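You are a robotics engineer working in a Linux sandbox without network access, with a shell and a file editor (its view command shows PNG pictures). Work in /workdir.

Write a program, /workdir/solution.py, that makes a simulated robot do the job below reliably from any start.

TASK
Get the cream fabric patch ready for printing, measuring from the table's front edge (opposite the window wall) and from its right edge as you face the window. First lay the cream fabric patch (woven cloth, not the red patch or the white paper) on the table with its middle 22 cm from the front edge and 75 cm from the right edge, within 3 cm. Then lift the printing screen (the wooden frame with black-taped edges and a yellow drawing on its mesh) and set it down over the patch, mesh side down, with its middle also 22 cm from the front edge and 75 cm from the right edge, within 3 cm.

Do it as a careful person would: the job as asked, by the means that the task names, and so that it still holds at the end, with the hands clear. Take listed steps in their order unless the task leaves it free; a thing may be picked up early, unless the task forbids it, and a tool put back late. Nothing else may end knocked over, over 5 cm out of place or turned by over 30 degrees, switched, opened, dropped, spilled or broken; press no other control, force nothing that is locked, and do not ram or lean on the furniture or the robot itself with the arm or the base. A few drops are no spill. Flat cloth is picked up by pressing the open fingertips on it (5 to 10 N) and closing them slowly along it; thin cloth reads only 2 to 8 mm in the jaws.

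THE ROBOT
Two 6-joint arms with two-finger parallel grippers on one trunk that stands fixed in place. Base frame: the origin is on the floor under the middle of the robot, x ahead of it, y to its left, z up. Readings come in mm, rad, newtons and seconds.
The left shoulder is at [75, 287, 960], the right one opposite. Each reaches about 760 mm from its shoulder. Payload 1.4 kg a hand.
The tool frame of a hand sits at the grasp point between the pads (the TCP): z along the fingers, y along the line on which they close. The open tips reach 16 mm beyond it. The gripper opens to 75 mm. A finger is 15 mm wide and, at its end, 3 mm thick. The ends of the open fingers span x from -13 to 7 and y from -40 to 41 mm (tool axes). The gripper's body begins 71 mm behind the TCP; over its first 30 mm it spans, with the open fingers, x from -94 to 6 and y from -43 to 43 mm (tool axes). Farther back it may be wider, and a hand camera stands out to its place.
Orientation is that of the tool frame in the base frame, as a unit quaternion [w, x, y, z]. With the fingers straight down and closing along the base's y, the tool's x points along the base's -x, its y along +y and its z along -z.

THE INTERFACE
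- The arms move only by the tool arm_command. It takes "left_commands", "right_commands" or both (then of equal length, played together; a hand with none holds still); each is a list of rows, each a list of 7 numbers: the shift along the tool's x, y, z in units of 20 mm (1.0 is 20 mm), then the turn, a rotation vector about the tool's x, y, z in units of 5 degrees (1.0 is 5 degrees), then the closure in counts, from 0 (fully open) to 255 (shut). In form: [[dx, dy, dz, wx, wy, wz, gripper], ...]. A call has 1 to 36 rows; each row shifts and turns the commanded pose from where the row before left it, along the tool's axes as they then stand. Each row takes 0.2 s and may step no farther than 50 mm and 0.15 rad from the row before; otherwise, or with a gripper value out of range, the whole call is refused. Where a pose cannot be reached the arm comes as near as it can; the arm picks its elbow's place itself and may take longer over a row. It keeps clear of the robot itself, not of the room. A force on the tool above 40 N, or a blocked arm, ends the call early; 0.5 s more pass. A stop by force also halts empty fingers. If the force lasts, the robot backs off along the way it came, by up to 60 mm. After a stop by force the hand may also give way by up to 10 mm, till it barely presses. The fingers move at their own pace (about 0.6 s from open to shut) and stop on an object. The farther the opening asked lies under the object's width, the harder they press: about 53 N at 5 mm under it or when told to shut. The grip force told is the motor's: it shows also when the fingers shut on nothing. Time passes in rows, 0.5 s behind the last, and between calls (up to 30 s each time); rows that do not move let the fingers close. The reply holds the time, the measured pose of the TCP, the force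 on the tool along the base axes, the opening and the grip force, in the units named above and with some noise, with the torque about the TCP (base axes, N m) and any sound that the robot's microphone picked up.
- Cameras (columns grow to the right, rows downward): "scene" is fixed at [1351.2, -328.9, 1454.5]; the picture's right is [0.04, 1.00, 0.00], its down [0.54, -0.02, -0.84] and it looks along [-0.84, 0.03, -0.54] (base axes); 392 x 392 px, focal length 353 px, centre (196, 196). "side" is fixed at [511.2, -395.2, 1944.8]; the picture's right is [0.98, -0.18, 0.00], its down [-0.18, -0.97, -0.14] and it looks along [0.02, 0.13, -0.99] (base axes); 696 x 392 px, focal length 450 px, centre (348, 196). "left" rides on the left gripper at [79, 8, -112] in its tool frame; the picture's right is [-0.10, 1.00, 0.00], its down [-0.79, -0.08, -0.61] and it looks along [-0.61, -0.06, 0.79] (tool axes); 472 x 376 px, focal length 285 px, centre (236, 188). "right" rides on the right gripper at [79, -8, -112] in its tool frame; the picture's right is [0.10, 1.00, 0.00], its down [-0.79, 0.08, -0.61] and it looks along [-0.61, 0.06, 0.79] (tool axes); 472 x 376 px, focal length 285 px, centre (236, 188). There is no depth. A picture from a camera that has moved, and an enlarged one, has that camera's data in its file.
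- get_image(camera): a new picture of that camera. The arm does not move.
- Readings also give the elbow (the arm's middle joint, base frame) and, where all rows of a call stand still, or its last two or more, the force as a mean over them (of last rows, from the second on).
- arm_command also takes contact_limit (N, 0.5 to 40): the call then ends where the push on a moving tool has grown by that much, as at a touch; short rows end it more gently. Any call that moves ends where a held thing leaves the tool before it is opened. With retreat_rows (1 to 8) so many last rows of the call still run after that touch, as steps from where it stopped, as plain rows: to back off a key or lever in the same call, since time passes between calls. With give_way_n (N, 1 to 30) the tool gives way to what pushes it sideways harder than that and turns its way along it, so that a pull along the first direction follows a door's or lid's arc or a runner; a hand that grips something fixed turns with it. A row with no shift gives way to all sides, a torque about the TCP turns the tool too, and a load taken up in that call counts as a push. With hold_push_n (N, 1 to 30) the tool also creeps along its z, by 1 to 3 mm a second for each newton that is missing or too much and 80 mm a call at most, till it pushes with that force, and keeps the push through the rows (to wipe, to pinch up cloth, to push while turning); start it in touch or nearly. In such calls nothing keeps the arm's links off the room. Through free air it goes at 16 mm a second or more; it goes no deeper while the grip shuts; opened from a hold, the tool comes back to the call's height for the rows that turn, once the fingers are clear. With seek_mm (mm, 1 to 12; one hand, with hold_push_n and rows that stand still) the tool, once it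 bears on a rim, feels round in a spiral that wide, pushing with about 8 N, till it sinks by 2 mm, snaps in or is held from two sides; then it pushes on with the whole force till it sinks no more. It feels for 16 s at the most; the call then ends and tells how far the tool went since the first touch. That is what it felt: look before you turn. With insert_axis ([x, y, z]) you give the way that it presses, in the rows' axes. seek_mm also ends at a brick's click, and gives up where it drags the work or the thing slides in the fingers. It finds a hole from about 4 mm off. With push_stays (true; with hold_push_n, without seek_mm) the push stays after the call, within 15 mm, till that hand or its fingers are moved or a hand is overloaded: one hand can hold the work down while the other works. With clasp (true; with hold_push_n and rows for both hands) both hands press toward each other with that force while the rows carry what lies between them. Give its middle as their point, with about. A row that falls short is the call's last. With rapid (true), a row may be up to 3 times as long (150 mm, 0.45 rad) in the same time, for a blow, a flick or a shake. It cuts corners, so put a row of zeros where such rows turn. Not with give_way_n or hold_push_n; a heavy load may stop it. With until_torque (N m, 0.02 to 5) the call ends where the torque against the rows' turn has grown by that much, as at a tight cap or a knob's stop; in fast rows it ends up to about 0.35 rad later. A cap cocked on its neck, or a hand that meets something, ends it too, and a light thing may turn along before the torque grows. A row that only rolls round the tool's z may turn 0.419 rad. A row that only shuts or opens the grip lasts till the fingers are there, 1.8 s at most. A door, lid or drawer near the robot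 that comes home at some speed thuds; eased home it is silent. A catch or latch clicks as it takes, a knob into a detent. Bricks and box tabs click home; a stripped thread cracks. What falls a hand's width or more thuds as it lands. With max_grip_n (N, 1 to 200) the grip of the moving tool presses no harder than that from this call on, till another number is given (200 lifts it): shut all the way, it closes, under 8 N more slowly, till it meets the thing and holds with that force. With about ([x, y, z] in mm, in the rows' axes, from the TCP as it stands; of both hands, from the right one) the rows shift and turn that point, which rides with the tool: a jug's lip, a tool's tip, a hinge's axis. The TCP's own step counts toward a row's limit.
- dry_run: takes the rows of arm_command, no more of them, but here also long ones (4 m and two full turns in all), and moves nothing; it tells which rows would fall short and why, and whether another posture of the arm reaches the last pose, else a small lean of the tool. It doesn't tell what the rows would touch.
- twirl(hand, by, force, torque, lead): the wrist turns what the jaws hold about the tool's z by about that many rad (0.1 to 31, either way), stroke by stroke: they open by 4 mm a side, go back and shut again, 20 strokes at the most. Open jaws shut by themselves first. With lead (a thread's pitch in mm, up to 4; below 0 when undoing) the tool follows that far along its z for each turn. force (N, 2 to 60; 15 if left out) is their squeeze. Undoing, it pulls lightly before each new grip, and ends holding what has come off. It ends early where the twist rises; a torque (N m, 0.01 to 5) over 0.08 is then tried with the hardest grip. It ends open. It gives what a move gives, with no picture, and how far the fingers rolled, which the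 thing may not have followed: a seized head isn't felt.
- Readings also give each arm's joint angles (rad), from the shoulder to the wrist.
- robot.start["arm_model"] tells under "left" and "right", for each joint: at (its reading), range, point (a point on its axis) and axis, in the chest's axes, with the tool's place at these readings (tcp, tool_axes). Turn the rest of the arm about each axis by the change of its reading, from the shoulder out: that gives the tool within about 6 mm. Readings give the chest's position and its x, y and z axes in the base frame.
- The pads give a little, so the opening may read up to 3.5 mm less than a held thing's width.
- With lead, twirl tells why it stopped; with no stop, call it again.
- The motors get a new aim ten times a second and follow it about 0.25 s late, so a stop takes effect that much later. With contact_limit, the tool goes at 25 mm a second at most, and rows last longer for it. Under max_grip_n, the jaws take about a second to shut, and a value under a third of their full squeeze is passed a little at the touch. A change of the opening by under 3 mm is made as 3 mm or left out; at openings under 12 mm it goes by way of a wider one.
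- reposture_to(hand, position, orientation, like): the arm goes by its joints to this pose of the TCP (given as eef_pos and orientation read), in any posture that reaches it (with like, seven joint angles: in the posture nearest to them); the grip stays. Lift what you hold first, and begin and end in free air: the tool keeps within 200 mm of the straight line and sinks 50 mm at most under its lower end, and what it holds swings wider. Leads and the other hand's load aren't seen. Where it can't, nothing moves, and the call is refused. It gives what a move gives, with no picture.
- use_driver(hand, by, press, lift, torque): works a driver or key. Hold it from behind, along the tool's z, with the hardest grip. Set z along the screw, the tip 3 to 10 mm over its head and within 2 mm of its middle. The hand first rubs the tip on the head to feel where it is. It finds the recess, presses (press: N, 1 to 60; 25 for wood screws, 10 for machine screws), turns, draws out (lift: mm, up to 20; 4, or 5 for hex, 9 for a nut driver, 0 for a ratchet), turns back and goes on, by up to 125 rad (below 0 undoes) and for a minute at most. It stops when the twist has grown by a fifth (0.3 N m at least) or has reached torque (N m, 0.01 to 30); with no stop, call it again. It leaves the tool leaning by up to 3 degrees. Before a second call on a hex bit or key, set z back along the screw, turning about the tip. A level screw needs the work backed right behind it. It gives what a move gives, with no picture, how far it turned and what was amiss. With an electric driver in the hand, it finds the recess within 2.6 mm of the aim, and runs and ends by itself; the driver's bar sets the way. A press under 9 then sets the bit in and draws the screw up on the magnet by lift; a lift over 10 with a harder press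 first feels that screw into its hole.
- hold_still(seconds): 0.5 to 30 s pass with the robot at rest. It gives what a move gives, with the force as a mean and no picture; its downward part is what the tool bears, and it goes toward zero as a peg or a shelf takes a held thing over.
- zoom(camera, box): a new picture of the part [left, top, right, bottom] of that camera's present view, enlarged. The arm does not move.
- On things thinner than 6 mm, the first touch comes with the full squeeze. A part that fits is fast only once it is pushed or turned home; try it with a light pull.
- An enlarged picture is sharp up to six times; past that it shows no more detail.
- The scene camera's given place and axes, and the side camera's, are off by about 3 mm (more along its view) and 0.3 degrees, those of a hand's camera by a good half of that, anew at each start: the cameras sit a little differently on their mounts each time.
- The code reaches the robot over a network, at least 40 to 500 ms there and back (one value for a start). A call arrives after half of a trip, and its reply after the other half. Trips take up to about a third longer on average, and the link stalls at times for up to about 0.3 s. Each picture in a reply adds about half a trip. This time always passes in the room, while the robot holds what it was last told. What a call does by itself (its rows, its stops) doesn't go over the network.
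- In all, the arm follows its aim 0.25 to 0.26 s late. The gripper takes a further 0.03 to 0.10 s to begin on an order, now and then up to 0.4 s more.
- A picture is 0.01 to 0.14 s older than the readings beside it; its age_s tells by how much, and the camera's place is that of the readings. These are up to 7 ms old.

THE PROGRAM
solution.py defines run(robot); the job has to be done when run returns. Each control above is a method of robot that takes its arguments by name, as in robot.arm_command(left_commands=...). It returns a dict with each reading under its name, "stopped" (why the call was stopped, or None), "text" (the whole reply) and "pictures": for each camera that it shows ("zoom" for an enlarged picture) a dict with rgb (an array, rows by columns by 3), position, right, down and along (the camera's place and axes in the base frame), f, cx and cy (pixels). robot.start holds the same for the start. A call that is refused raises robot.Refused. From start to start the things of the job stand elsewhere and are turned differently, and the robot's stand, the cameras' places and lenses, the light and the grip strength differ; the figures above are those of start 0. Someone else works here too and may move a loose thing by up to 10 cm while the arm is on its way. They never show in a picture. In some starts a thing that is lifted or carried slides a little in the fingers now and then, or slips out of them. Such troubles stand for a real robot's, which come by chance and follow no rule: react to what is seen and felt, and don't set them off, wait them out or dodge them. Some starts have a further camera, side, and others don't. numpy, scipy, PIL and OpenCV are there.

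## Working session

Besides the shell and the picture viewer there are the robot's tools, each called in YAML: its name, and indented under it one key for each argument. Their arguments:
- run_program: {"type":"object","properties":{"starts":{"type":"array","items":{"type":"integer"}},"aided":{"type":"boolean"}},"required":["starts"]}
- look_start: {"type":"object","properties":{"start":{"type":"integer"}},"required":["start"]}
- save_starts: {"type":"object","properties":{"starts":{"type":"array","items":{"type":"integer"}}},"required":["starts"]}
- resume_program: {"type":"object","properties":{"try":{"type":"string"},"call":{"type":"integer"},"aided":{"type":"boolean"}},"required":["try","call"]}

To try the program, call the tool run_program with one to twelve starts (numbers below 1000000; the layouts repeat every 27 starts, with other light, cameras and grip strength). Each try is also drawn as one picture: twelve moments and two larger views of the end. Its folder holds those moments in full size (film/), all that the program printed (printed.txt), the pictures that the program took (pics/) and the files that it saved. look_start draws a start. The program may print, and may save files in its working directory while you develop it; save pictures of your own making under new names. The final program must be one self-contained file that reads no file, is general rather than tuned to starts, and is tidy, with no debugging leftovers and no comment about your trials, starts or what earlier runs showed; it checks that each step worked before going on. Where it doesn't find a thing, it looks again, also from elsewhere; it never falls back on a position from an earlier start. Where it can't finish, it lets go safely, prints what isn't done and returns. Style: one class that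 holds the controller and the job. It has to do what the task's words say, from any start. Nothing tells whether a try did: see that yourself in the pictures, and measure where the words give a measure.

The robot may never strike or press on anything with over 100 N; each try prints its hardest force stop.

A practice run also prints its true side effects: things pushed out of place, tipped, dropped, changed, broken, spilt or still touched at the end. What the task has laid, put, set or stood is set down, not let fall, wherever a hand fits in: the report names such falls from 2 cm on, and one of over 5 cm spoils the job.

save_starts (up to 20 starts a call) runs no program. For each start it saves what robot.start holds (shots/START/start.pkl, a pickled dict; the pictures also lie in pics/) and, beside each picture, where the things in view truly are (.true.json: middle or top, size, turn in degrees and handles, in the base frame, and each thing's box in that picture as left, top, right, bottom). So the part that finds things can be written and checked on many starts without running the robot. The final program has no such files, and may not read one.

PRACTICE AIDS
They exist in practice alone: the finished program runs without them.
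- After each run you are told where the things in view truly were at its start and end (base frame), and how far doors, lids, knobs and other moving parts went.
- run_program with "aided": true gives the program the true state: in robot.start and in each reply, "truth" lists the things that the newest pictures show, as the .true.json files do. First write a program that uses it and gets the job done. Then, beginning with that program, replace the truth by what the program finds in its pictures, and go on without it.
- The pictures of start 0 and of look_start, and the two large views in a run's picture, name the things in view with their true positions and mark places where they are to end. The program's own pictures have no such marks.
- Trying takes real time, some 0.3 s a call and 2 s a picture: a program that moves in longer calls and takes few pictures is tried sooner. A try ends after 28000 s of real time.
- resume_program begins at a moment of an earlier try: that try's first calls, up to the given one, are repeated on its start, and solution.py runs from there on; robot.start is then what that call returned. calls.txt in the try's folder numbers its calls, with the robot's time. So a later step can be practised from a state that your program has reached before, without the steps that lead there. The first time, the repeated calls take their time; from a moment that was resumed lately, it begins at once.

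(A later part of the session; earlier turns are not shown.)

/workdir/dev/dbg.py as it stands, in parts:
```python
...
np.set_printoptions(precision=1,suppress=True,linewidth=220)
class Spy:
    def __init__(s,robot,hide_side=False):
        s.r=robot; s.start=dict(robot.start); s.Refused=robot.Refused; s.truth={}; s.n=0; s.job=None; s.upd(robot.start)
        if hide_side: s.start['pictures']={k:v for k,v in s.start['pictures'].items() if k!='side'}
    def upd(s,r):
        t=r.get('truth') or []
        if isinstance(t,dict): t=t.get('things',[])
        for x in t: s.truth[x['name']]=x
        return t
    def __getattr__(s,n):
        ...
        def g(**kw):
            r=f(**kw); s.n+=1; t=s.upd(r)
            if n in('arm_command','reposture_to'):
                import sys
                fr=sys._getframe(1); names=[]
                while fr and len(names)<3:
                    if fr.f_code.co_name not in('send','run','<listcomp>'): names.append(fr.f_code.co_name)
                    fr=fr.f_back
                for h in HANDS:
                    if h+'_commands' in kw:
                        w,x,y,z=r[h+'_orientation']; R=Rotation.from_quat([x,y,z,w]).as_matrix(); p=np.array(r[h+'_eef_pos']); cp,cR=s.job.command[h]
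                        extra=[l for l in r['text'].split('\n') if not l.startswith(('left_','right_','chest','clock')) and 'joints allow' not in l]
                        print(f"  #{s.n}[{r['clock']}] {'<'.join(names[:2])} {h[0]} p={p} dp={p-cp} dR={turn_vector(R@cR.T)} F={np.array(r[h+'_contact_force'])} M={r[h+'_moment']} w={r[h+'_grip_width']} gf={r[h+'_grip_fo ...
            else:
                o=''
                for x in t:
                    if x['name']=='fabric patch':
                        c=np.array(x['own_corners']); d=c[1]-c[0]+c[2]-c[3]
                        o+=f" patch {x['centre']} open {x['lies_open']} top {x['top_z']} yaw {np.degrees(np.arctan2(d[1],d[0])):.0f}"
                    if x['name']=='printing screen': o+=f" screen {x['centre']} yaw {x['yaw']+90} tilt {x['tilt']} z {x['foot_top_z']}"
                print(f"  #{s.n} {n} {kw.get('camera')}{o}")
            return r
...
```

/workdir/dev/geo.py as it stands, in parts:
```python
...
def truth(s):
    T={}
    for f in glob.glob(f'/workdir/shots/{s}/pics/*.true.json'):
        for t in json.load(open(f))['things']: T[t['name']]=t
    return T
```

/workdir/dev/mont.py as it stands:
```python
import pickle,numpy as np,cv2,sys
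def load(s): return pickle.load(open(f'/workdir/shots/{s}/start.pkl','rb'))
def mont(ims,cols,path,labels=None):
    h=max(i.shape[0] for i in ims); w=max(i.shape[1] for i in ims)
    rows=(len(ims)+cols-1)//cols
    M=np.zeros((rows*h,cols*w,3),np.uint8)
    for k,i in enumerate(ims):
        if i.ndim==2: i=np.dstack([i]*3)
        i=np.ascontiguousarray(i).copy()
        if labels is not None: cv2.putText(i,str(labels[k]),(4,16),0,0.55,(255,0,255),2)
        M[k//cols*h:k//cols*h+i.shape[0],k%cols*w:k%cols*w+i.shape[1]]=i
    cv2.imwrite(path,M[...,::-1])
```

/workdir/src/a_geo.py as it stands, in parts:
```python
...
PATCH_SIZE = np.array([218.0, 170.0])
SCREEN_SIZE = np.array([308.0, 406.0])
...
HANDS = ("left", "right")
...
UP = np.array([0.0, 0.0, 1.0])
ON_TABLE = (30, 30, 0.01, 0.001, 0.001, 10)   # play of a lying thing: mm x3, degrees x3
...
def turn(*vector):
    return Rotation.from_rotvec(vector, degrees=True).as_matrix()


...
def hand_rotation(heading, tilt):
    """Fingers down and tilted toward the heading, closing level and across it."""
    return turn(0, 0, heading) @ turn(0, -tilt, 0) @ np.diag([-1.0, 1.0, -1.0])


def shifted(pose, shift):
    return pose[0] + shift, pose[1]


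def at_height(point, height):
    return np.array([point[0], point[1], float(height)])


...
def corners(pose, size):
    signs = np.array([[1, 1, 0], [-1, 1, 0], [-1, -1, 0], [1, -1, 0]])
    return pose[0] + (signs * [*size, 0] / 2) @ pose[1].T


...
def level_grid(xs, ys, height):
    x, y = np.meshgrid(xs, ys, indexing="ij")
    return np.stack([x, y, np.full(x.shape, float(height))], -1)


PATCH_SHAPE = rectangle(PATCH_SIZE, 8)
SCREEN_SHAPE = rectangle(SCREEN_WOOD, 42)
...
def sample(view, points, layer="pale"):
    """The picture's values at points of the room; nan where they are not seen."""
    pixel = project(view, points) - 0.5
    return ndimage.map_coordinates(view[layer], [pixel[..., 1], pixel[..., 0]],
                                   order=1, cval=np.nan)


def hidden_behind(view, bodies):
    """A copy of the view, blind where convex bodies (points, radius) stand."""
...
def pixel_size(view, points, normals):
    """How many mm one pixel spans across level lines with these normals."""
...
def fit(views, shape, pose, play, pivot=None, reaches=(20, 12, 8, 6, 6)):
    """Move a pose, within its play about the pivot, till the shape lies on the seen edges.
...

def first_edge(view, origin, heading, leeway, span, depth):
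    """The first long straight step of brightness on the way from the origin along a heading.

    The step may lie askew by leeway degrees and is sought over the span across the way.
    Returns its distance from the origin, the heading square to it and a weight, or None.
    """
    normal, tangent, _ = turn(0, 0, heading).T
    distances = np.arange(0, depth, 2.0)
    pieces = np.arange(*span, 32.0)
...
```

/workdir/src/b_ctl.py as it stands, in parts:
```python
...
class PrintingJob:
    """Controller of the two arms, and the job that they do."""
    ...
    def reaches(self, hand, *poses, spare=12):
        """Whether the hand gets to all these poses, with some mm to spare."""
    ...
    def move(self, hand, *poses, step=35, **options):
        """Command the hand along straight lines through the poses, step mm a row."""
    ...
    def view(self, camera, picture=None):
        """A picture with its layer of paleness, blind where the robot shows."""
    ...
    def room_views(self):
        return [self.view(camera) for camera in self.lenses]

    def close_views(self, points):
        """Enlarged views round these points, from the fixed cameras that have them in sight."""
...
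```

```bash
cd /workdir && cat > dev/t8.py <<'E'
import sys,os,time; sys.path.insert(0,'dev')
from mont import *; from geo import truth
exec(open('src/a_geo.py').read()); exec(open('src/b_ctl.py').read())
class Fake:
    def __init__(s,d): s.start=d
ims=[];lab=[]
for s,c in((0,'scene'),(2,'scene'),(5,'scene'),(10,'scene'),(16,'scene'),(38,'side'),(22,'side'),(1000,'side')):
    d=load(s); T=truth(s); j=PrintingJob(Fake(d)); t=T['work table']['centre']; x0=t[0]-665
    v=j.view(c,d['pictures'][c]); scr=(np.array(T['printing screen']['centre'])+9*UP,np.eye(3))
    v=hidden_behind(v,[(np.vstack([corners(scr,SCREEN_SIZE),corners(shifted(scr,-18*UP),SCREEN_SIZE)]),14),(np.array(T['fabric patch']['corners']),12)])
    G=level_grid(np.arange(750,150,-2.5),np.arange(500,-900,-2.5),850); m=sample(v,G)
    im=np.clip((np.nan_to_num(m,nan=3)-3)/2.6*255,0,255).astype(np.uint8); im=np.dstack([im]*3); im[np.isnan(m)]=(60,0,0)
    o=at_height((scr[0]+T['fabric patch']['centre'])/2,850); e=first_edge(v,o,180,6,(-600,600),450)
    r=int((750-x0)/2.5); im[r,:15]=(0,255,0)
    if e: im[int((750-o[0]+e[0])/2.5),-15:]=(255,255,0)
    ims.append(im); lab.append(f'{s} {c} {e and (round(o[0]-e[0]-x0),e[1])}')
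mont(ims,2,'dev/v/a.png',lab)
E
python3 dev/t8.py
```

```text
(no output)
```

View /workdir/dev/v/a.png

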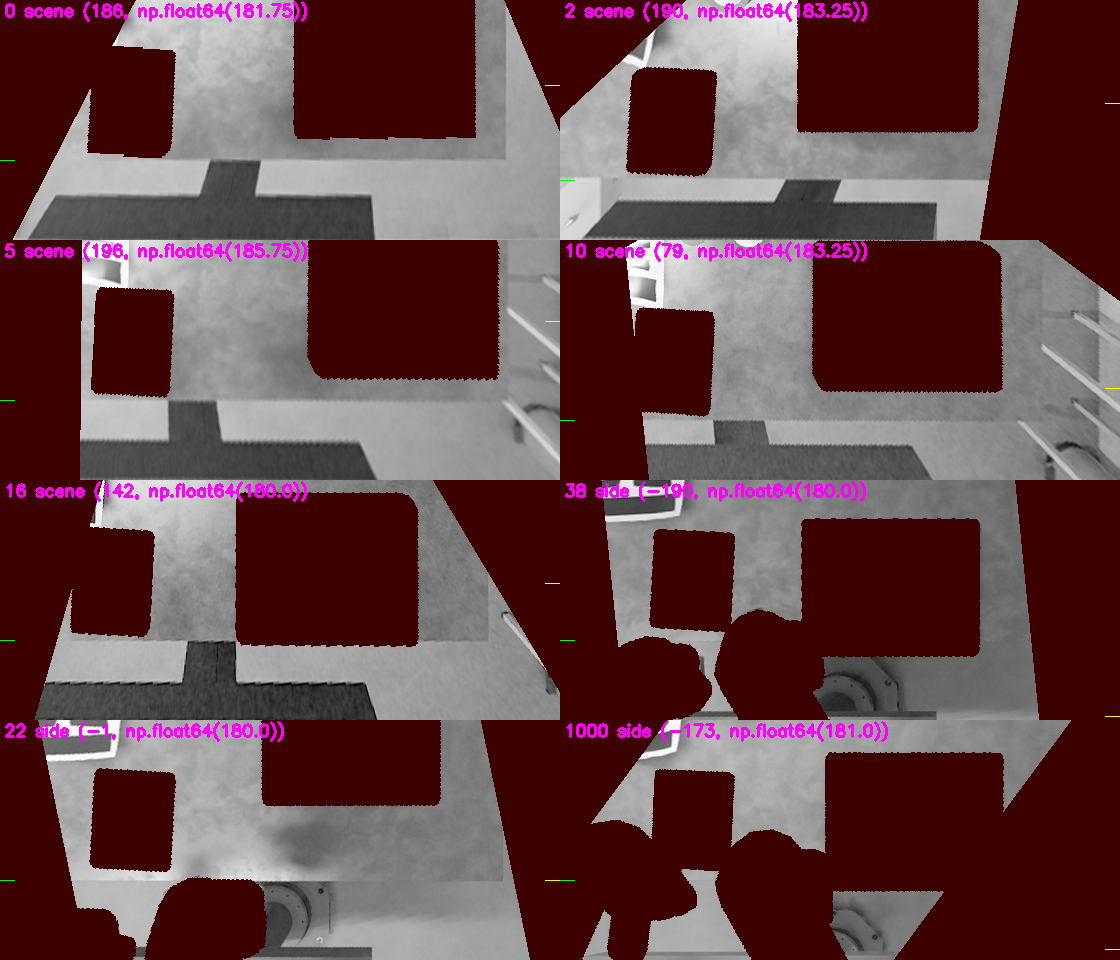

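```bash
cd /workdir && cat > dev/t9.py <<'E'
import sys,os,time; sys.path.insert(0,'dev')
from mont import *; from geo import truth
exec(open('src/a_geo.py').read()); exec(open('src/b_ctl.py').read())
np.set_printoptions(precision=2,suppress=True,linewidth=220)
S=sorted(int(x) for x in os.listdir('shots'))
class Fake:
    def __init__(s,d): s.start=d
def field(view,origin,heading,span,depth):
    normal, tangent, _ = turn(0, 0, heading).T
    distances = np.arange(0, depth, 2.0); pieces = np.arange(*span, 32.0)
    grid = (origin + distances[:, None, None, None] * normal + (pieces[:, None] + np.arange(-14, 15, 4))[..., None] * tangent)
    size = np.clip(pixel_size(view, grid[:, :, 4:5], normal), 1, 10)[..., None]
    rises = np.diff([sample(view, grid + k * size * normal).mean(-1) for k in (-3.6, -1.2, 1.2, 3.6)], axis=0)
    return distances,pieces,rises
D=[]
for s in S:
    d=load(s); T=truth(s); j=PrintingJob(Fake(d)); t=T['work table']['centre']; x0=t[0]-665; y0=t[1]-766
    for c in('scene','side'):
        v=j.view(c,d['pictures'][c]); scr=(np.array(T['printing screen']['centre'])+9*UP,np.eye(3))
        v=hidden_behind(v,[(np.vstack([corners(scr,SCREEN_SIZE),corners(shifted(scr,-18*UP),SCREEN_SIZE)]),14),(np.array(T['fabric patch']['corners']),12)])
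        o=at_height((scr[0]+T['fabric patch']['centre'])/2,850)
        D.append((s,c,'F',o[0]-x0,field(v,o,180,(-600,600),450),6))
        o=np.array([x0+220,scr[0][1],850]); D.append((s,c,'R',o[1]-y0,field(v,o,270,(-200,420),700),1))
pickle.dump(D,open('dev/t9.pkl','wb'))
E
cat > dev/t10.py <<'E'
import pickle,numpy as np
from scipy import ndimage
np.set_printoptions(precision=2,suppress=True,linewidth=220)
D=pickle.load(open('dev/t9.pkl','rb'))
for mode,thr,mc in (('pair',.04,3),('pair',.06,3),('min',.03,3),('min',.05,3),('tri',.04,2),('tri',.03,2)):
    res={}
    for s,c,e,true,(distances,pieces,rises),lee in D:
        steps=rises[1]-(rises[0]+rises[2])/2; steps=steps*(steps*rises[1]>0)
        sl=np.arange(-lee,lee+.1,.25); rows=(distances[:,None]-np.tan(np.radians(sl))[:,None,None]*pieces)/2
        L=ndimage.map_coordinates(steps,np.broadcast_arrays(rows,np.arange(len(pieces))),order=0,cval=np.nan)
        if mode=='pair': L=np.abs(L[...,1:]+L[...,:-1])/2
        elif mode=='min': L=np.sqrt(np.maximum(L[...,1:]*L[...,:-1],0))
        else: L=np.maximum(np.maximum(np.minimum(np.minimum(L[...,2:],L[...,1:-1]),L[...,:-2]),-np.maximum(np.maximum(L[...,2:],L[...,1:-1]),L[...,:-2])),0)
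        n=np.isfinite(L).sum(-1); q=np.nansum(L**2/(L**2+thr**2),-1)/(n+2)*(n>=mc)
        near=np.abs(distances-true)<20; qt=q[:,near].max(); qi=q[:,distances<true-28].max(); seen=n[len(sl)//2,np.abs(distances-true).argmin()]
        res.setdefault((c,e),[]).append((s,qt,qi,seen))
    print(mode,thr)
    for k,v in res.items():
        v=np.array(v); w=v[v[:,3]>=mc]
        print('  ',k,len(w),'true',np.percentile(w[:,1],[0,5,10,25,50]),'inner',np.percentile(v[:,2],[50,90,97,100]),v[v[:,2].argmax(),0])
E
export OMP_NUM_THREADS=1 OPENBLAS_NUM_THREADS=1; time python3 dev/t9.py; python3 dev/t10.py
```

```text
pair 0.04
   ('scene', 'F') 79 true [0.64 0.74 0.76 0.83 0.89] inner [0.5  0.66 0.72 0.8 ] 57.0
   ('scene', 'R') 59 true [0.55 0.6  0.66 0.75 0.81] inner [0.21 0.37 0.4  0.47] 49.0
   ('side', 'F') 76 true [0.55 0.67 0.72 0.78 0.82] inner [0.39 0.5  0.56 0.72] 1003.0
   ('side', 'R') 70 true [0.52 0.59 0.63 0.69 0.77] inner [0.16 0.28 0.32 0.35] 50013.0
pair 0.06
   ('scene', 'F') 79 true [0.53 0.67 0.7  0.79 0.86] inner [0.42 0.57 0.64 0.75] 57.0
   ('scene', 'R') 59 true [0.45 0.52 0.6  0.73 0.78] inner [0.12 0.24 0.29 0.36] 49.0
   ('side', 'F') 76 true [0.45 0.62 0.65 0.73 0.78] inner [0.32 0.4  0.5  0.63] 1003.0
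   ('side', 'R') 70 true [0.43 0.5  0.55 0.63 0.71] inner [0.09 0.17 0.21 0.23] 50013.0
min 0.03
   ('scene', 'F') 79 true [0.59 0.62 0.66 0.76 0.83] inner [0.44 0.53 0.57 0.68] 51.0
   ('scene', 'R') 59 true [0.46 0.58 0.62 0.75 0.81] inner [0.24 0.37 0.42 0.43] 26.0
   ('side', 'F') 76 true [0.58 0.66 0.67 0.75 0.8 ] inner [0.31 0.4  0.47 0.57] 41.0
   ('side', 'R') 70 true [0.54 0.61 0.63 0.7  0.76] inner [0.2  0.3  0.34 0.37] 44.0
min 0.05
   ('scene', 'F') 79 true [0.5  0.56 0.62 0.73 0.81] inner [0.34 0.43 0.54 0.6 ] 51.0
   ('scene', 'R') 59 true [0.39 0.52 0.58 0.74 0.8 ] inner [0.13 0.25 0.27 0.3 ] 1009.0
   ('side', 'F') 76 true [0.47 0.61 0.63 0.71 0.77] inner [0.23 0.32 0.39 0.52] 41.0
   ('side', 'R') 70 true [0.45 0.51 0.55 0.65 0.71] inner [0.1  0.19 0.21 0.24] 29.0
tri 0.04
   ('scene', 'F') 79 true [0.3  0.36 0.46 0.59 0.74] inner [0.24 0.35 0.44 0.58] 51.0
   ('scene', 'R') 59 true [0.21 0.39 0.49 0.71 0.77] inner [0.08 0.17 0.19 0.23] 49.0
   ('side', 'F') 73 true [0.3  0.48 0.52 0.63 0.71] inner [0.13 0.22 0.26 0.38] 41.0
   ('side', 'R') 70 true [0.31 0.39 0.47 0.59 0.65] inner [0.07 0.11 0.15 0.22] 29.0
tri 0.03
   ('scene', 'F') 79 true [0.33 0.38 0.48 0.62 0.75] inner [0.28 0.41 0.46 0.62] 51.0
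   ('scene', 'R') 59 true [0.24 0.41 0.49 0.72 0.79] inner [0.12 0.23 0.25 0.3 ] 56.0
   ('side', 'F') 73 true [0.36 0.5  0.54 0.66 0.73] inner [0.17 0.27 0.31 0.42] 41.0
   ('side', 'R') 70 true [0.37 0.45 0.51 0.61 0.69] inner [0.1  0.16 0.21 0.28] 29.0
real	0m6.771s
user	0m6.315s
sys	0m0.370s
```

```bash
cd /workdir && sed -i "s/field(v,o,180,(-600,600),450),6/field(v,o,180,(o[1]-T['fabric patch']['centre'][1]-200,o[1]-scr[0][1]+240),450),3/" dev/t9.py && sed -i "s/(('pair',.04,3).*):/(('pair',.06,3),('min',.05,3),('min',.04,4),('min',.07,3)):/; s/v\[v\[:,2\].argmax(),0\])/v[np.argsort(-v[:,2])[:3],0],w[np.argsort(w[:,1])[:3],0])/" dev/t10.py && export OMP_NUM_THREADS=1 && python3 dev/t9.py; python3 dev/t10.py; sed -i "s/for s,c in(.*/for s,c in((51,'scene'),(57,'scene'),(41,'side'),(1003,'side'),(24,'scene'),(8,'scene')):/" dev/t8.py; python3 dev/t8.py
```

```text
pair 0.06
   ('scene', 'F') 79 true [0.52 0.65 0.68 0.79 0.86] inner [0.33 0.49 0.57 0.72] [57. 39. 34.] [  1008. 700018.      1.]
   ('scene', 'R') 59 true [0.45 0.52 0.6  0.73 0.78] inner [0.12 0.24 0.29 0.36] [49. 10. 54.] [  55.    1. 1008.]
   ('side', 'F') 72 true [0.46 0.6  0.65 0.71 0.8 ] inner [0.19 0.29 0.38 0.51] [1003.   44.   15.] [  49. 1007.   51.]
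   ('side', 'R') 70 true [0.43 0.5  0.55 0.63 0.71] inner [0.09 0.17 0.21 0.23] [50013.    21.     9.] [ 1. 19. 49.]
min 0.05
   ('scene', 'F') 79 true [0.46 0.54 0.6  0.72 0.8 ] inner [0.29 0.41 0.44 0.59] [57.  8.  3.] [  1008. 700018.      1.]
   ('scene', 'R') 59 true [0.39 0.52 0.58 0.74 0.8 ] inner [0.13 0.25 0.27 0.3 ] [1009.   24.   26.] [55. 10.  1.]
   ('side', 'F') 72 true [0.46 0.56 0.59 0.7  0.77] inner [0.17 0.27 0.29 0.37] [1003.   17.   37.] [49. 16. 44.]
   ('side', 'R') 70 true [0.45 0.51 0.55 0.65 0.71] inner [0.1  0.19 0.21 0.24] [29. 44. 39.] [ 1. 19. 49.]
min 0.04
   ('scene', 'F') 79 true [0.51 0.56 0.62 0.73 0.81] inner [0.35 0.45 0.5  0.6 ] [57.  8.  9.] [700018.   1008.      1.]
   ('scene', 'R') 57 true [0.43 0.52 0.61 0.76 0.81] inner [0.17 0.29 0.33 0.34] [26. 24. 42.] [55. 10. 28.]
   ('side', 'F') 72 true [0.51 0.59 0.61 0.72 0.77] inner [0.22 0.31 0.35 0.38] [1003.   37.   35.] [49. 16. 44.]
   ('side', 'R') 69 true [0.49 0.56 0.6  0.67 0.73] inner [0.13 0.22 0.26 0.29] [29. 39. 20.] [    1.    19. 50012.]
min 0.07
   ('scene', 'F') 79 true [0.38 0.49 0.56 0.69 0.78] inner [0.22 0.35 0.39 0.57] [57.  8. 40.] [  1008.      1. 700018.]
   ('scene', 'R') 59 true [0.33 0.47 0.56 0.72 0.77] inner [0.08 0.17 0.18 0.23] [  49. 1009.   24.] [55. 10.  1.]
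   ('side', 'F') 72 true [0.38 0.51 0.55 0.66 0.74] inner [0.12 0.19 0.23 0.35] [ 1003.    17. 50014.] [   49.    16. 50010.]
   ('side', 'R') 70 true [0.37 0.43 0.51 0.58 0.67] inner [0.06 0.13 0.14 0.16] [29. 39. 44.] [ 1. 49. 19.]
```

View /workdir/dev/v/a.png

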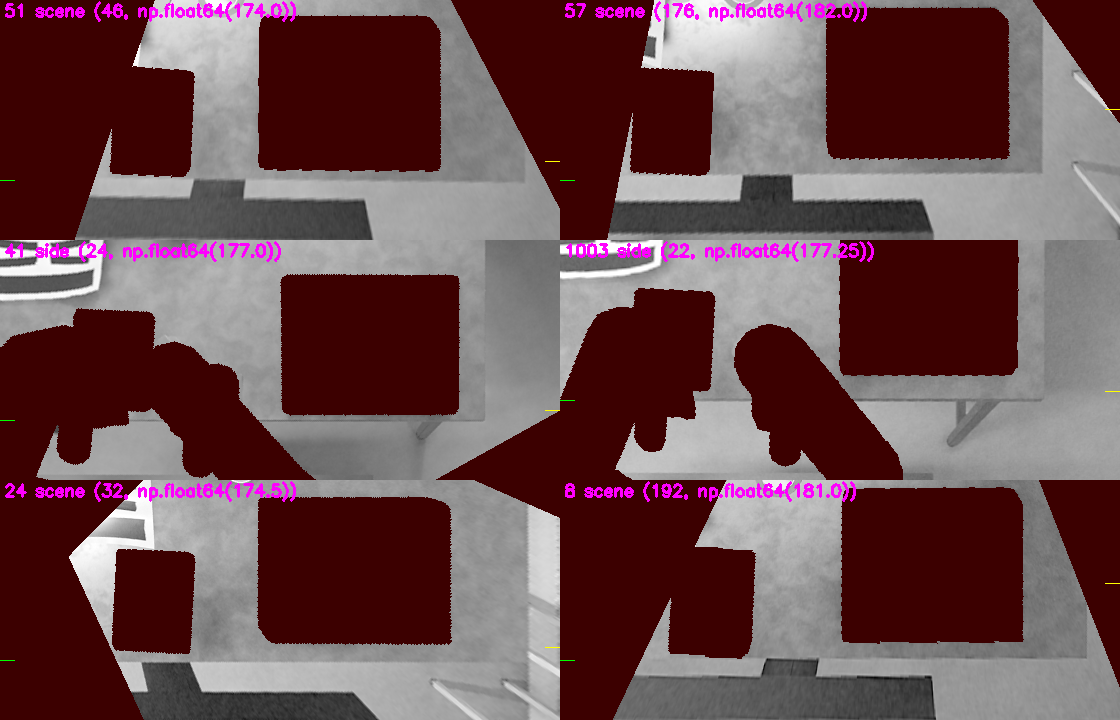

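```bash
cd /workdir && python3 - <<'E'
s=open('src/a_geo.py').read()
i=s.index('def first_edge')
s=s[:i]+'''def line_evidence(view, origin, heading, distances, slants, span):
    """Steps of brightness along lines across a heading: slant by distance by piece of the line."""
    normal, tangent, _ = turn(0, 0, heading).T
    pieces = np.arange(*span, 32.0)
    grid = (origin + distances[:, None, None, None] * normal
            + (pieces[:, None] + np.arange(-14, 15, 4))[..., None] * tangent)
    size = np.clip(pixel_size(view, grid[:, :, 4:5], normal), 1, 10)[..., None]
    rises = np.diff([sample(view, grid + k * size * normal).mean(-1)
                     for k in (-3.6, -1.2, 1.2, 3.6)], axis=0)
    steps = rises[1] - (rises[0] + rises[2]) / 2
    rows = (distances[:, None] - np.tan(np.radians(slants))[:, None, None] * pieces) / distances[1]
    lines = ndimage.map_coordinates(steps * (steps * rises[1] > 0),
                                    np.broadcast_arrays(rows, np.arange(len(pieces))),
                                    order=0, cval=np.nan)
    return np.sqrt(np.maximum(lines[..., 1:] * lines[..., :-1], 0))


def first_edge(views, origin, heading, span, depth):
    """Distance to the first long straight edge across a heading, and the heading square to it."""
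    distances, slants = np.arange(0, depth, 2.0), np.arange(-2, 2.1, 0.25)
    lines = np.array([line_evidence(view, origin, heading, distances, slants, span) for view in views])
    counts = np.isfinite(lines).sum(-1)
    votes = np.nansum(lines ** 2 / (lines ** 2 + 0.05 ** 2), -1)
    near_votes, near_counts = (ndimage.maximum_filter(a, (1, 3, 7)).sum(0) for a in (votes, counts))
    hits = np.flatnonzero((near_votes / (near_counts + 3)).max(0) > 0.45)
    if not len(hits):
        return None
    found, weights = [], []
    for view, line, vote, count in zip(views, lines, votes, counts):
        strength = np.nansum(np.sqrt(line), -1) * (np.abs(distances - distances[hits[0]] - 14) < 20)
        best = np.unravel_index(strength.argmax(), strength.shape)
        ray = view["position"] - origin - distances[best[1]] * turn(0, 0, heading)[:, 0]
        if vote[best] > 0.35 * (count[best] + 3):
            found.append([distances[best[1]], heading + slants[best[0]]])
            weights.append(vote[best] * (ray[2] / (ray @ ray)) ** 2)
    return np.average(found, 0, weights) if found else None

'''
open('src/a_geo.py','w').write(s)
E
cat > dev/t11.py <<'E'
import sys,os,time; sys.path.insert(0,'dev')
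from mont import *; from geo import truth
exec(open('src/a_geo.py').read()); exec(open('src/b_ctl.py').read())
np.set_printoptions(precision=1,suppress=True,linewidth=220)
S=sorted(int(x) for x in os.listdir('shots'))
class Fake:
    def __init__(s,d): s.start=d
out={}
for s in S:
    d=load(s); T=truth(s); j=PrintingJob(Fake(d)); t=T['work table']['centre']; goal=np.array([t[0]-665+220,t[1]-766+750])
    for cams in(['scene'],['scene','side']):
        V=[j.view(c,d['pictures'][c]) for c in cams]; st=np.array(T['printing screen']['centre'])+9*UP
        pose,m=fit(V,SCREEN_SHAPE,(st,np.eye(3)),ON_TABLE)
        p2,m2=fit(V,SCREEN_SHAPE,pose,(30,30,8,.001,.001,10),reaches=(8,6,6))
        row=[s]
        for scr in(pose,p2):
            z=scr[0][2]-18
            W=[hidden_behind(v,[(np.vstack([corners(scr,SCREEN_SIZE),corners(shifted(scr,-18*UP),SCREEN_SIZE)]),14)]) for v in V]
            pt=at_height(T['fabric patch']['centre'],z+1); pat,_=fit(W,PATCH_SHAPE,(pt,turn(0,0,-3)),ON_TABLE)
            W=[hidden_behind(v,[(corners(pat,PATCH_SIZE),12)]) for v in W]
            o=np.array([min(scr[0][0],pat[0][0]),(scr[0][1]+pat[0][1])/2,z]); half=abs(scr[0][1]-pat[0][1])/2+280
            F=first_edge(W,o,180,(-half,half),450)
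            if F is None: print(s,cams,'nofront'); row+=[np.nan]*5; continue
            dist,head=F; n,tn,_=turn(0,0,head).T
            o2=o+(dist-220)*n; o2=o2+tn*((scr[0]-o2)@tn)
            Rr=first_edge(W,o2,head+90,(-200,420),700)
            g=o2+tn*(Rr[0]-750) if Rr is not None else o2*[1,np.nan,1]
            row+=[*(g[:2]-goal),*(g[:2]-goal-(scr[0]-st)[:2]),head-180]
        out.setdefault(tuple(cams),[]).append(row+[p2[0][2]-868])
for k,v in out.items():
    a=np.array(v)
    print(k,'gx gy relx rely head | same, measured height | dz')
    for nm,f in(('mean',np.nanmean),('sd',np.nanstd),('min',np.nanmin),('max',np.nanmax)): print('  ',nm,f(a,0)[1:])
    print('  noright',a[np.isnan(a[:,2]),0].astype(int).tolist(),'bad',[(int(r[0]),r[1:3].round().tolist()) for r in a if np.nanmax(np.abs(r[1:3]))>18])
E
export OMP_NUM_THREADS=1 OPENBLAS_NUM_THREADS=1; time python3 dev/t11.py
```

```text
56 ['scene'] nofront
56 ['scene'] nofront
('scene',) gx gy relx rely head | same, measured height | dz
   mean [-4.9 -4.2 -3.9 -7.6  0.2 -0.8 -4.7 -1.2 -8.8  0.2  1.7]
   sd [19.7 25.8 18.9 25.5  0.5 14.4 30.6 13.4 31.   0.6  4.4]
   min [-117.5 -137.9 -118.3 -145.    -1.  -112.6 -144.7 -111.4 -148.8   -2.   -13.2]
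   max [20.  14.2 10.6  2.2  2.  20.  14.9 10.6  2.5  2.  12. ]
  noright [1, 2, 4, 6, 8, 9, 11, 15, 27, 29, 33, 35, 36, 38, 41, 48, 51, 55, 56, 1007, 50011, 700018] bad [(10, [-1.0, -135.0]), (43, [-115.0, -8.0]), (55, [20.0, nan]), (59, [-9.0, -138.0]), (1008, [-38.0, -5.0]), (700018, [-118.0, nan]), (999019, [-20.0, 4.0])]
('scene', 'side') gx gy relx rely head | same, measured height | dz
   mean [-1.  -1.7 -0.1 -4.1  0.1 -0.5 -1.1  0.2 -3.5  0.   0.7]
   sd [ 3.4 15.5  3.3 15.4  0.3  3.2 15.   2.3 14.8  0.3  4.7]
   min [  -9.7 -133.    -7.1 -135.1   -0.7   -8.3 -127.3   -7.1 -129.1   -0.8   -9.9]
   max [ 7.1  8.1  9.6  4.   2.   6.4 10.8  4.5 12.   2.  11.2]
  noright [8, 38, 51] bad [(10, [-0.0, -133.0])]/workdir/dev/t11.py:34: RuntimeWarning: All-NaN slice encountered
  print('  noright',a[np.isnan(a[:,2]),0].astype(int).tolist(),'bad',[(int(r[0]),r[1:3].round().tolist()) for r in a if np.nanmax(np.abs(r[1:3]))>18])

real	0m29.231s
user	0m28.801s
sys	0m0.326s
```

```bash
cd /workdir && python3 - <<'E'
s=open('dev/t8.py').read()
import re
s=re.sub(r"for s,c in\(.*","for s,c in((10,'scene'),(10,'side'),(59,'scene'),(43,'scene'),(55,'scene'),(56,'scene'),(1008,'scene'),(700018,'scene')):",s)
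s=s.replace("e=first_edge(v,o,180,6,(-600,600),450)","e=None").replace("-900,-2.5","-1000,-2.7").replace("150,-2.5","150,-2.7").replace("/2.5","/2.7").replace("    if e:","    im[-15:,int((500-t[1]+766)/2.7)]=(0,255,0)\n    if e:")
open('dev/t8.py','w').write(s)
E
python3 dev/t8.py
```

```text
(no output)
```

View /workdir/dev/v/a.png

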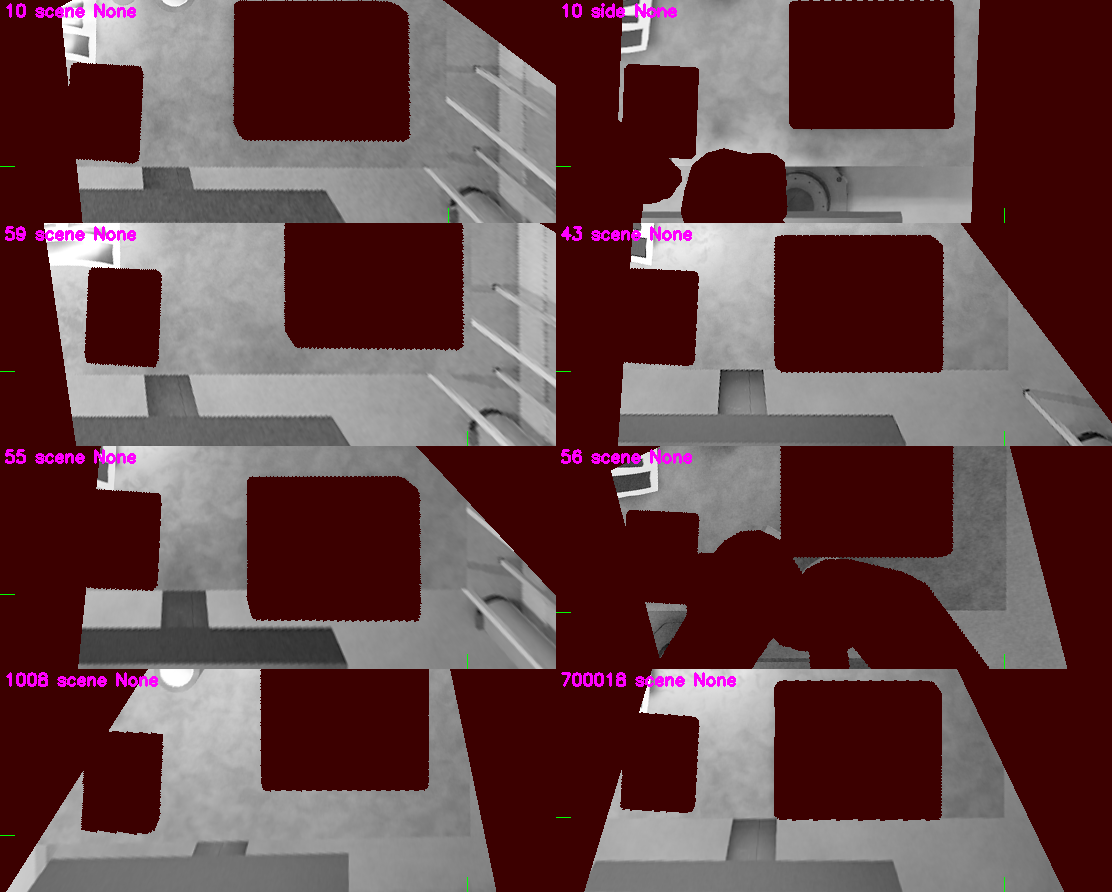

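```bash
cd /workdir && python3 - <<'E'
s=open('dev/dbg.py').read()
s=s.replace("class Spy:","LOG=[]\ndef log(*a): LOG.append(' '.join(str(x) for x in a)); open('log.txt','a').write(LOG[-1]+'\\n')\nclass Spy:").replace('print(f"  #','log(f"  #')
open('dev/dbg.py','w').write(s)
E
cat > dev/e6.py <<'E'
import pickle
def run(robot):
    spy=Spy(robot); j=spy.job=PrintingJob(spy); T=spy.truth
    D={'start':[j.view(c,p) for c,p in j.lenses.items()],'T0':dict(T)}
    s=np.array(T['printing screen']['centre']); c=np.array(T['fabric patch']['centre'])
    j.move('left',(np.array([220,c[1]+40,1010.]),hand_rotation(-10,0)),step=45)
    j.move('right',(np.array([220,s[1]-90,1010.]),hand_rotation(-5,0)),step=45)
    D['room']=j.room_views(); D['hands']={h:(j.view(h),j.pose(h)) for h in HANDS}; D['T1']=dict(T)
    g=s+[-139,0,0]
    for tilt in(10,5,0):
        R=hand_rotation(90,tilt)
        if j.reaches('right',(at_height(g+[-40,-60,0],980),R)): break
    j.move('right',(np.array([330,s[1]-60,1000.]),hand_rotation(45,5)),(at_height(g+[-40,-60,0],980),R),step=45)
    D['hover']=(j.view('right'),j.pose('right')); D['close']=j.close_views(corners((s,np.eye(3)),SCREEN_SIZE+60)); D['T2']=dict(T)
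    for k in('start','room','close'):
        for v in D[k]: v['pale']=v['pale'].astype(np.float16)
    pickle.dump(D,open('data.pkl','wb'))
E
cat src/a_geo.py src/b_ctl.py dev/dbg.py dev/e6.py > solution.py
```

```text
(no output)
```

run_program:
  starts: [1,10,43,55,56,59,1008,700018,999019,57,8,38]
  aided: true

```text
start 1: the program ran to its end; ended at 8 s after 10 calls; force stops 0; side effects: none; picture: runs/011_start1/film.png
truly, at the start (base frame, mm): fabric patch middle [501.0, 171.0, 851.0], its own corners [[387.0, 90.0, 851.0], [605.0, 79.0, 851.0], [614.0, 249.0, 851.0], [396.0, 259.0, 851.0]], 100% lying open; work table middle [1015.0, 4.0, 425.0], turned -90.0 degrees; printing screen middle [493.0, -386.0, 859.0], turned -90.0 degrees
truly, at the end (base frame, mm): fabric patch middle [501.0, 171.0, 851.0], its own corners [[387.0, 90.0, 851.0], [605.0, 79.0, 851.0], [614.0, 249.0, 851.0], [396.0, 259.0, 851.0]], 100% lying open; work table middle [1015.0, 4.0, 425.0], turned -90.0 degrees; printing screen middle [493.0, -386.0, 859.0], turned -90.0 degrees

start 10: the program ran to its end; ended at 7 s after 10 calls; force stops 0; side effects: none; picture: runs/011_start10/film.png
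truly, at the start (base frame, mm): fabric patch middle [451.0, 221.0, 851.0], its own corners [[337.0, 140.0, 851.0], [555.0, 129.0, 851.0], [564.0, 299.0, 851.0], [346.0, 309.0, 851.0]], 100% lying open; work table middle [965.0, 54.0, 425.0], turned -90.0 degrees; printing screen middle [575.0, -351.0, 859.0], turned -90.0 degrees; long tape strip middle [639.0, 385.0, 857.0], its own corners [[609.0, 523.0, 860.0], [622.0, 249.0, 883.0], [669.0, 249.0, 874.0], [657.0, 524.0, 864.0]], 100% lying open
truly, at the end (base frame, mm): fabric patch middle [451.0, 221.0, 851.0], its own corners [[337.0, 140.0, 851.0], [555.0, 129.0, 851.0], [564.0, 299.0, 851.0], [346.0, 309.0, 851.0]], 100% lying open; work table middle [965.0, 54.0, 425.0], turned -90.0 degrees; printing screen middle [575.0, -351.0, 859.0], turned -90.0 degrees

start 43: the program ran to its end; ended at 7 s after 10 calls; force stops 0; side effects: none; picture: runs/011_start43/film.png
truly, at the start (base frame, mm): fabric patch middle [501.0, 221.0, 851.0], its own corners [[387.0, 140.0, 851.0], [605.0, 129.0, 851.0], [614.0, 299.0, 851.0], [396.0, 309.0, 851.0]], 100% lying open; work table middle [1015.0, 54.0, 425.0], turned -90.0 degrees; printing screen middle [546.0, -308.0, 859.0], turned -90.0 degrees
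truly, at the end (base frame, mm): fabric patch middle [501.0, 221.0, 851.0], its own corners [[387.0, 140.0, 851.0], [605.0, 129.0, 851.0], [614.0, 299.0, 851.0], [396.0, 309.0, 851.0]], 100% lying open; work table middle [1015.0, 54.0, 425.0], turned -90.0 degrees; printing screen middle [546.0, -308.0, 859.0], turned -90.0 degrees

start 55: the program ran to its end; ended at 7 s after 10 calls; force stops 0; side effects: none; picture: runs/011_start55/film.png
truly, at the start (base frame, mm): fabric patch middle [501.0, 171.0, 851.0], its own corners [[387.0, 90.0, 851.0], [605.0, 79.0, 851.0], [614.0, 249.0, 851.0], [396.0, 259.0, 851.0]], 100% lying open; work table middle [1015.0, 4.0, 425.0], turned -90.0 degrees; printing screen middle [493.0, -386.0, 859.0], turned -90.0 degrees
truly, at the end (base frame, mm): fabric patch middle [501.0, 171.0, 851.0], its own corners [[387.0, 90.0, 851.0], [605.0, 79.0, 851.0], [614.0, 249.0, 851.0], [396.0, 259.0, 851.0]], 100% lying open; work table middle [1015.0, 4.0, 425.0], turned -90.0 degrees; printing screen middle [493.0, -386.0, 859.0], turned -90.0 degrees

start 56: the program ran to its end; ended at 8 s after 10 calls; force stops 0; side effects: none; picture: runs/011_start56/film.png
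truly, at the start (base frame, mm): fabric patch middle [451.0, 221.0, 851.0], its own corners [[337.0, 140.0, 851.0], [555.0, 129.0, 851.0], [564.0, 299.0, 851.0], [346.0, 309.0, 851.0]], 100% lying open; work table middle [965.0, 54.0, 425.0], turned -90.0 degrees; printing screen middle [622.0, -327.0, 859.0], turned -90.0 degrees; long tape strip middle [639.0, 385.0, 857.0], its own corners [[609.0, 523.0, 860.0], [622.0, 249.0, 883.0], [669.0, 249.0, 874.0], [657.0, 524.0, 864.0]], 100% lying open
truly, at the end (base frame, mm): fabric patch middle [451.0, 221.0, 851.0], its own corners [[337.0, 140.0, 851.0], [555.0, 129.0, 851.0], [564.0, 299.0, 851.0], [346.0, 309.0, 851.0]], 100% lying open; work table middle [965.0, 54.0, 425.0], turned -90.0 degrees; printing screen middle [622.0, -327.0, 859.0], turned -90.0 degrees

start 59: the program ran to its end; ended at 10 s after 10 calls; force stops 0; side effects: none; picture: runs/011_start59/film.png
truly, at the start (base frame, mm): fabric patch middle [501.0, 171.0, 851.0], its own corners [[387.0, 90.0, 851.0], [605.0, 79.0, 851.0], [614.0, 249.0, 851.0], [396.0, 259.0, 851.0]], 100% lying open; work table middle [1015.0, 4.0, 425.0], turned -90.0 degrees; printing screen middle [612.0, -491.0, 859.0], turned -90.0 degrees
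truly, at the end (base frame, mm): fabric patch middle [501.0, 171.0, 851.0], its own corners [[387.0, 90.0, 851.0], [605.0, 79.0, 851.0], [614.0, 249.0, 851.0], [396.0, 259.0, 851.0]], 100% lying open; work table middle [1015.0, 4.0, 425.0], turned -90.0 degrees; printing screen middle [612.0, -491.0, 859.0], turned -90.0 degrees

start 1008: the program ran to its end; ended at 10 s after 10 calls; force stops 0; side effects: none; picture: runs/011_start1008/film.png
truly, at the start (base frame, mm): fabric patch middle [451.0, 171.0, 851.0], its own corners [[337.0, 90.0, 851.0], [555.0, 79.0, 851.0], [564.0, 249.0, 851.0], [346.0, 259.0, 851.0]], 100% lying open; work table middle [965.0, 4.0, 425.0], turned -90.0 degrees; printing screen middle [635.0, -431.0, 859.0], turned -90.0 degrees
truly, at the end (base frame, mm): fabric patch middle [451.0, 171.0, 851.0], its own corners [[337.0, 90.0, 851.0], [555.0, 79.0, 851.0], [564.0, 249.0, 851.0], [346.0, 259.0, 851.0]], 100% lying open; work table middle [965.0, 4.0, 425.0], turned -90.0 degrees; printing screen middle [635.0, -431.0, 859.0], turned -90.0 degrees

start 700018: the program ran to its end; ended at 9 s after 10 calls; force stops 0; side effects: none; picture: runs/011_start700018/film.png
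truly, at the start (base frame, mm): fabric patch middle [501.0, 221.0, 851.0], its own corners [[387.0, 140.0, 851.0], [605.0, 129.0, 851.0], [614.0, 299.0, 851.0], [396.0, 309.0, 851.0]], 100% lying open; work table middle [1015.0, 54.0, 425.0], turned -90.0 degrees; printing screen middle [546.0, -308.0, 859.0], turned -90.0 degrees
truly, at the end (base frame, mm): fabric patch middle [501.0, 221.0, 851.0], its own corners [[387.0, 140.0, 851.0], [605.0, 129.0, 851.0], [614.0, 299.0, 851.0], [396.0, 309.0, 851.0]], 100% lying open; work table middle [1015.0, 54.0, 425.0], turned -90.0 degrees; printing screen middle [546.0, -308.0, 859.0], turned -90.0 degrees

start 999019: the program ran to its end; ended at 10 s after 10 calls; force stops 0; side effects: none; picture: runs/011_start999019/film.png
truly, at the start (base frame, mm): fabric patch middle [501.0, 221.0, 851.0], its own corners [[387.0, 140.0, 851.0], [605.0, 129.0, 851.0], [614.0, 299.0, 851.0], [396.0, 309.0, 851.0]], 100% lying open; work table middle [1015.0, 54.0, 425.0], turned -90.0 degrees; printing screen middle [573.0, -422.0, 859.0], turned -90.0 degrees
truly, at the end (base frame, mm): fabric patch middle [501.0, 221.0, 851.0], its own corners [[387.0, 140.0, 851.0], [605.0, 129.0, 851.0], [614.0, 299.0, 851.0], [396.0, 309.0, 851.0]], 100% lying open; work table middle [1015.0, 54.0, 425.0], turned -90.0 degrees; printing screen middle [573.0, -422.0, 859.0], turned -90.0 degrees

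start 57: the program ran to its end; ended at 11 s after 10 calls; force stops 0; side effects: none; picture: runs/011_start57/film.png
truly, at the start (base frame, mm): fabric patch middle [451.0, 221.0, 851.0], its own corners [[337.0, 140.0, 851.0], [555.0, 129.0, 851.0], [564.0, 299.0, 851.0], [346.0, 309.0, 851.0]], 100% lying open; work table middle [965.0, 54.0, 425.0], turned -90.0 degrees; printing screen middle [558.0, -384.0, 859.0], turned -90.0 degrees; long tape strip middle [639.0, 385.0, 857.0], its own corners [[609.0, 523.0, 860.0], [622.0, 249.0, 883.0], [669.0, 249.0, 874.0], [657.0, 524.0, 864.0]], 100% lying open
truly, at the end (base frame, mm): fabric patch middle [451.0, 221.0, 851.0], its own corners [[337.0, 140.0, 851.0], [555.0, 129.0, 851.0], [564.0, 299.0, 851.0], [346.0, 309.0, 851.0]], 100% lying open; work table middle [965.0, 54.0, 425.0], turned -90.0 degrees; printing screen middle [558.0, -384.0, 859.0], turned -90.0 degrees

start 8: the program crashed; ended at 4 s after 7 calls; force stops 0; side effects: none; picture: runs/011_start8/film.png
truly, at the start (base frame, mm): fabric patch middle [451.0, 121.0, 851.0], its own corners [[337.0, 40.0, 851.0], [555.0, 29.0, 851.0], [564.0, 199.0, 851.0], [346.0, 209.0, 851.0]], 100% lying open; work table middle [965.0, -46.0, 425.0], turned -90.0 degrees; printing screen middle [556.0, -426.0, 859.0], turned -90.0 degrees
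truly, at the end (base frame, mm): fabric patch middle [451.0, 121.0, 851.0], its own corners [[337.0, 40.0, 851.0], [555.0, 29.0, 851.0], [564.0, 199.0, 851.0], [346.0, 209.0, 851.0]], 100% lying open; work table middle [965.0, -46.0, 425.0], turned -90.0 degrees; printing screen middle [556.0, -426.0, 859.0], turned -90.0 degrees
Traceback (most recent call last):
  File "solution.py", line 547, in run
    j.move('right',(np.array([330,s[1]-60,1000.]),hand_rotation(45,5)),(at_height(g+[-40,-60,0],980),R),step=45)
    ~~~~~~^^^^^^^^^^^^^^^^^^^^^^^^^^^^^^^^^^^^^^^^^^^^^^^^^^^^^^^^^^^^^^^^^^^^^^^^^^^^^^^^^^^^^^^^^^^^^^^^^^^^^^
  File "solution.py", line 418, in move
    return self.send(hand, rows, **options)
           ~~~~~~~~~^^^^^^^^^^^^^^^^^^^^^^^
  File "solution.py", line 400, in send
    reply = self.robot.arm_command(**{hand + "_commands": batch}, **options)
  File "solution.py", line 513, in g
    r=f(**kw); s.n+=1; t=s.upd(r)
Refused: row 7 steps farther than a row can; nothing moved

start 38: the program ran to its end; ended at 8 s after 10 calls; force stops 0; side effects: none; picture: runs/011_start38/film.png
truly, at the start (base frame, mm): fabric patch middle [501.0, 171.0, 851.0], its own corners [[387.0, 90.0, 851.0], [605.0, 79.0, 851.0], [614.0, 249.0, 851.0], [396.0, 259.0, 851.0]], 100% lying open; work table middle [1015.0, 4.0, 425.0], turned -90.0 degrees; printing screen middle [482.0, -329.0, 859.0], turned -90.0 degrees
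truly, at the end (base frame, mm): fabric patch middle [501.0, 171.0, 851.0], its own corners [[387.0, 90.0, 851.0], [605.0, 79.0, 851.0], [614.0, 249.0, 851.0], [396.0, 259.0, 851.0]], 100% lying open; work table middle [1015.0, 4.0, 425.0], turned -90.0 degrees; printing screen middle [482.0, -329.0, 859.0], turned -90.0 degrees
```

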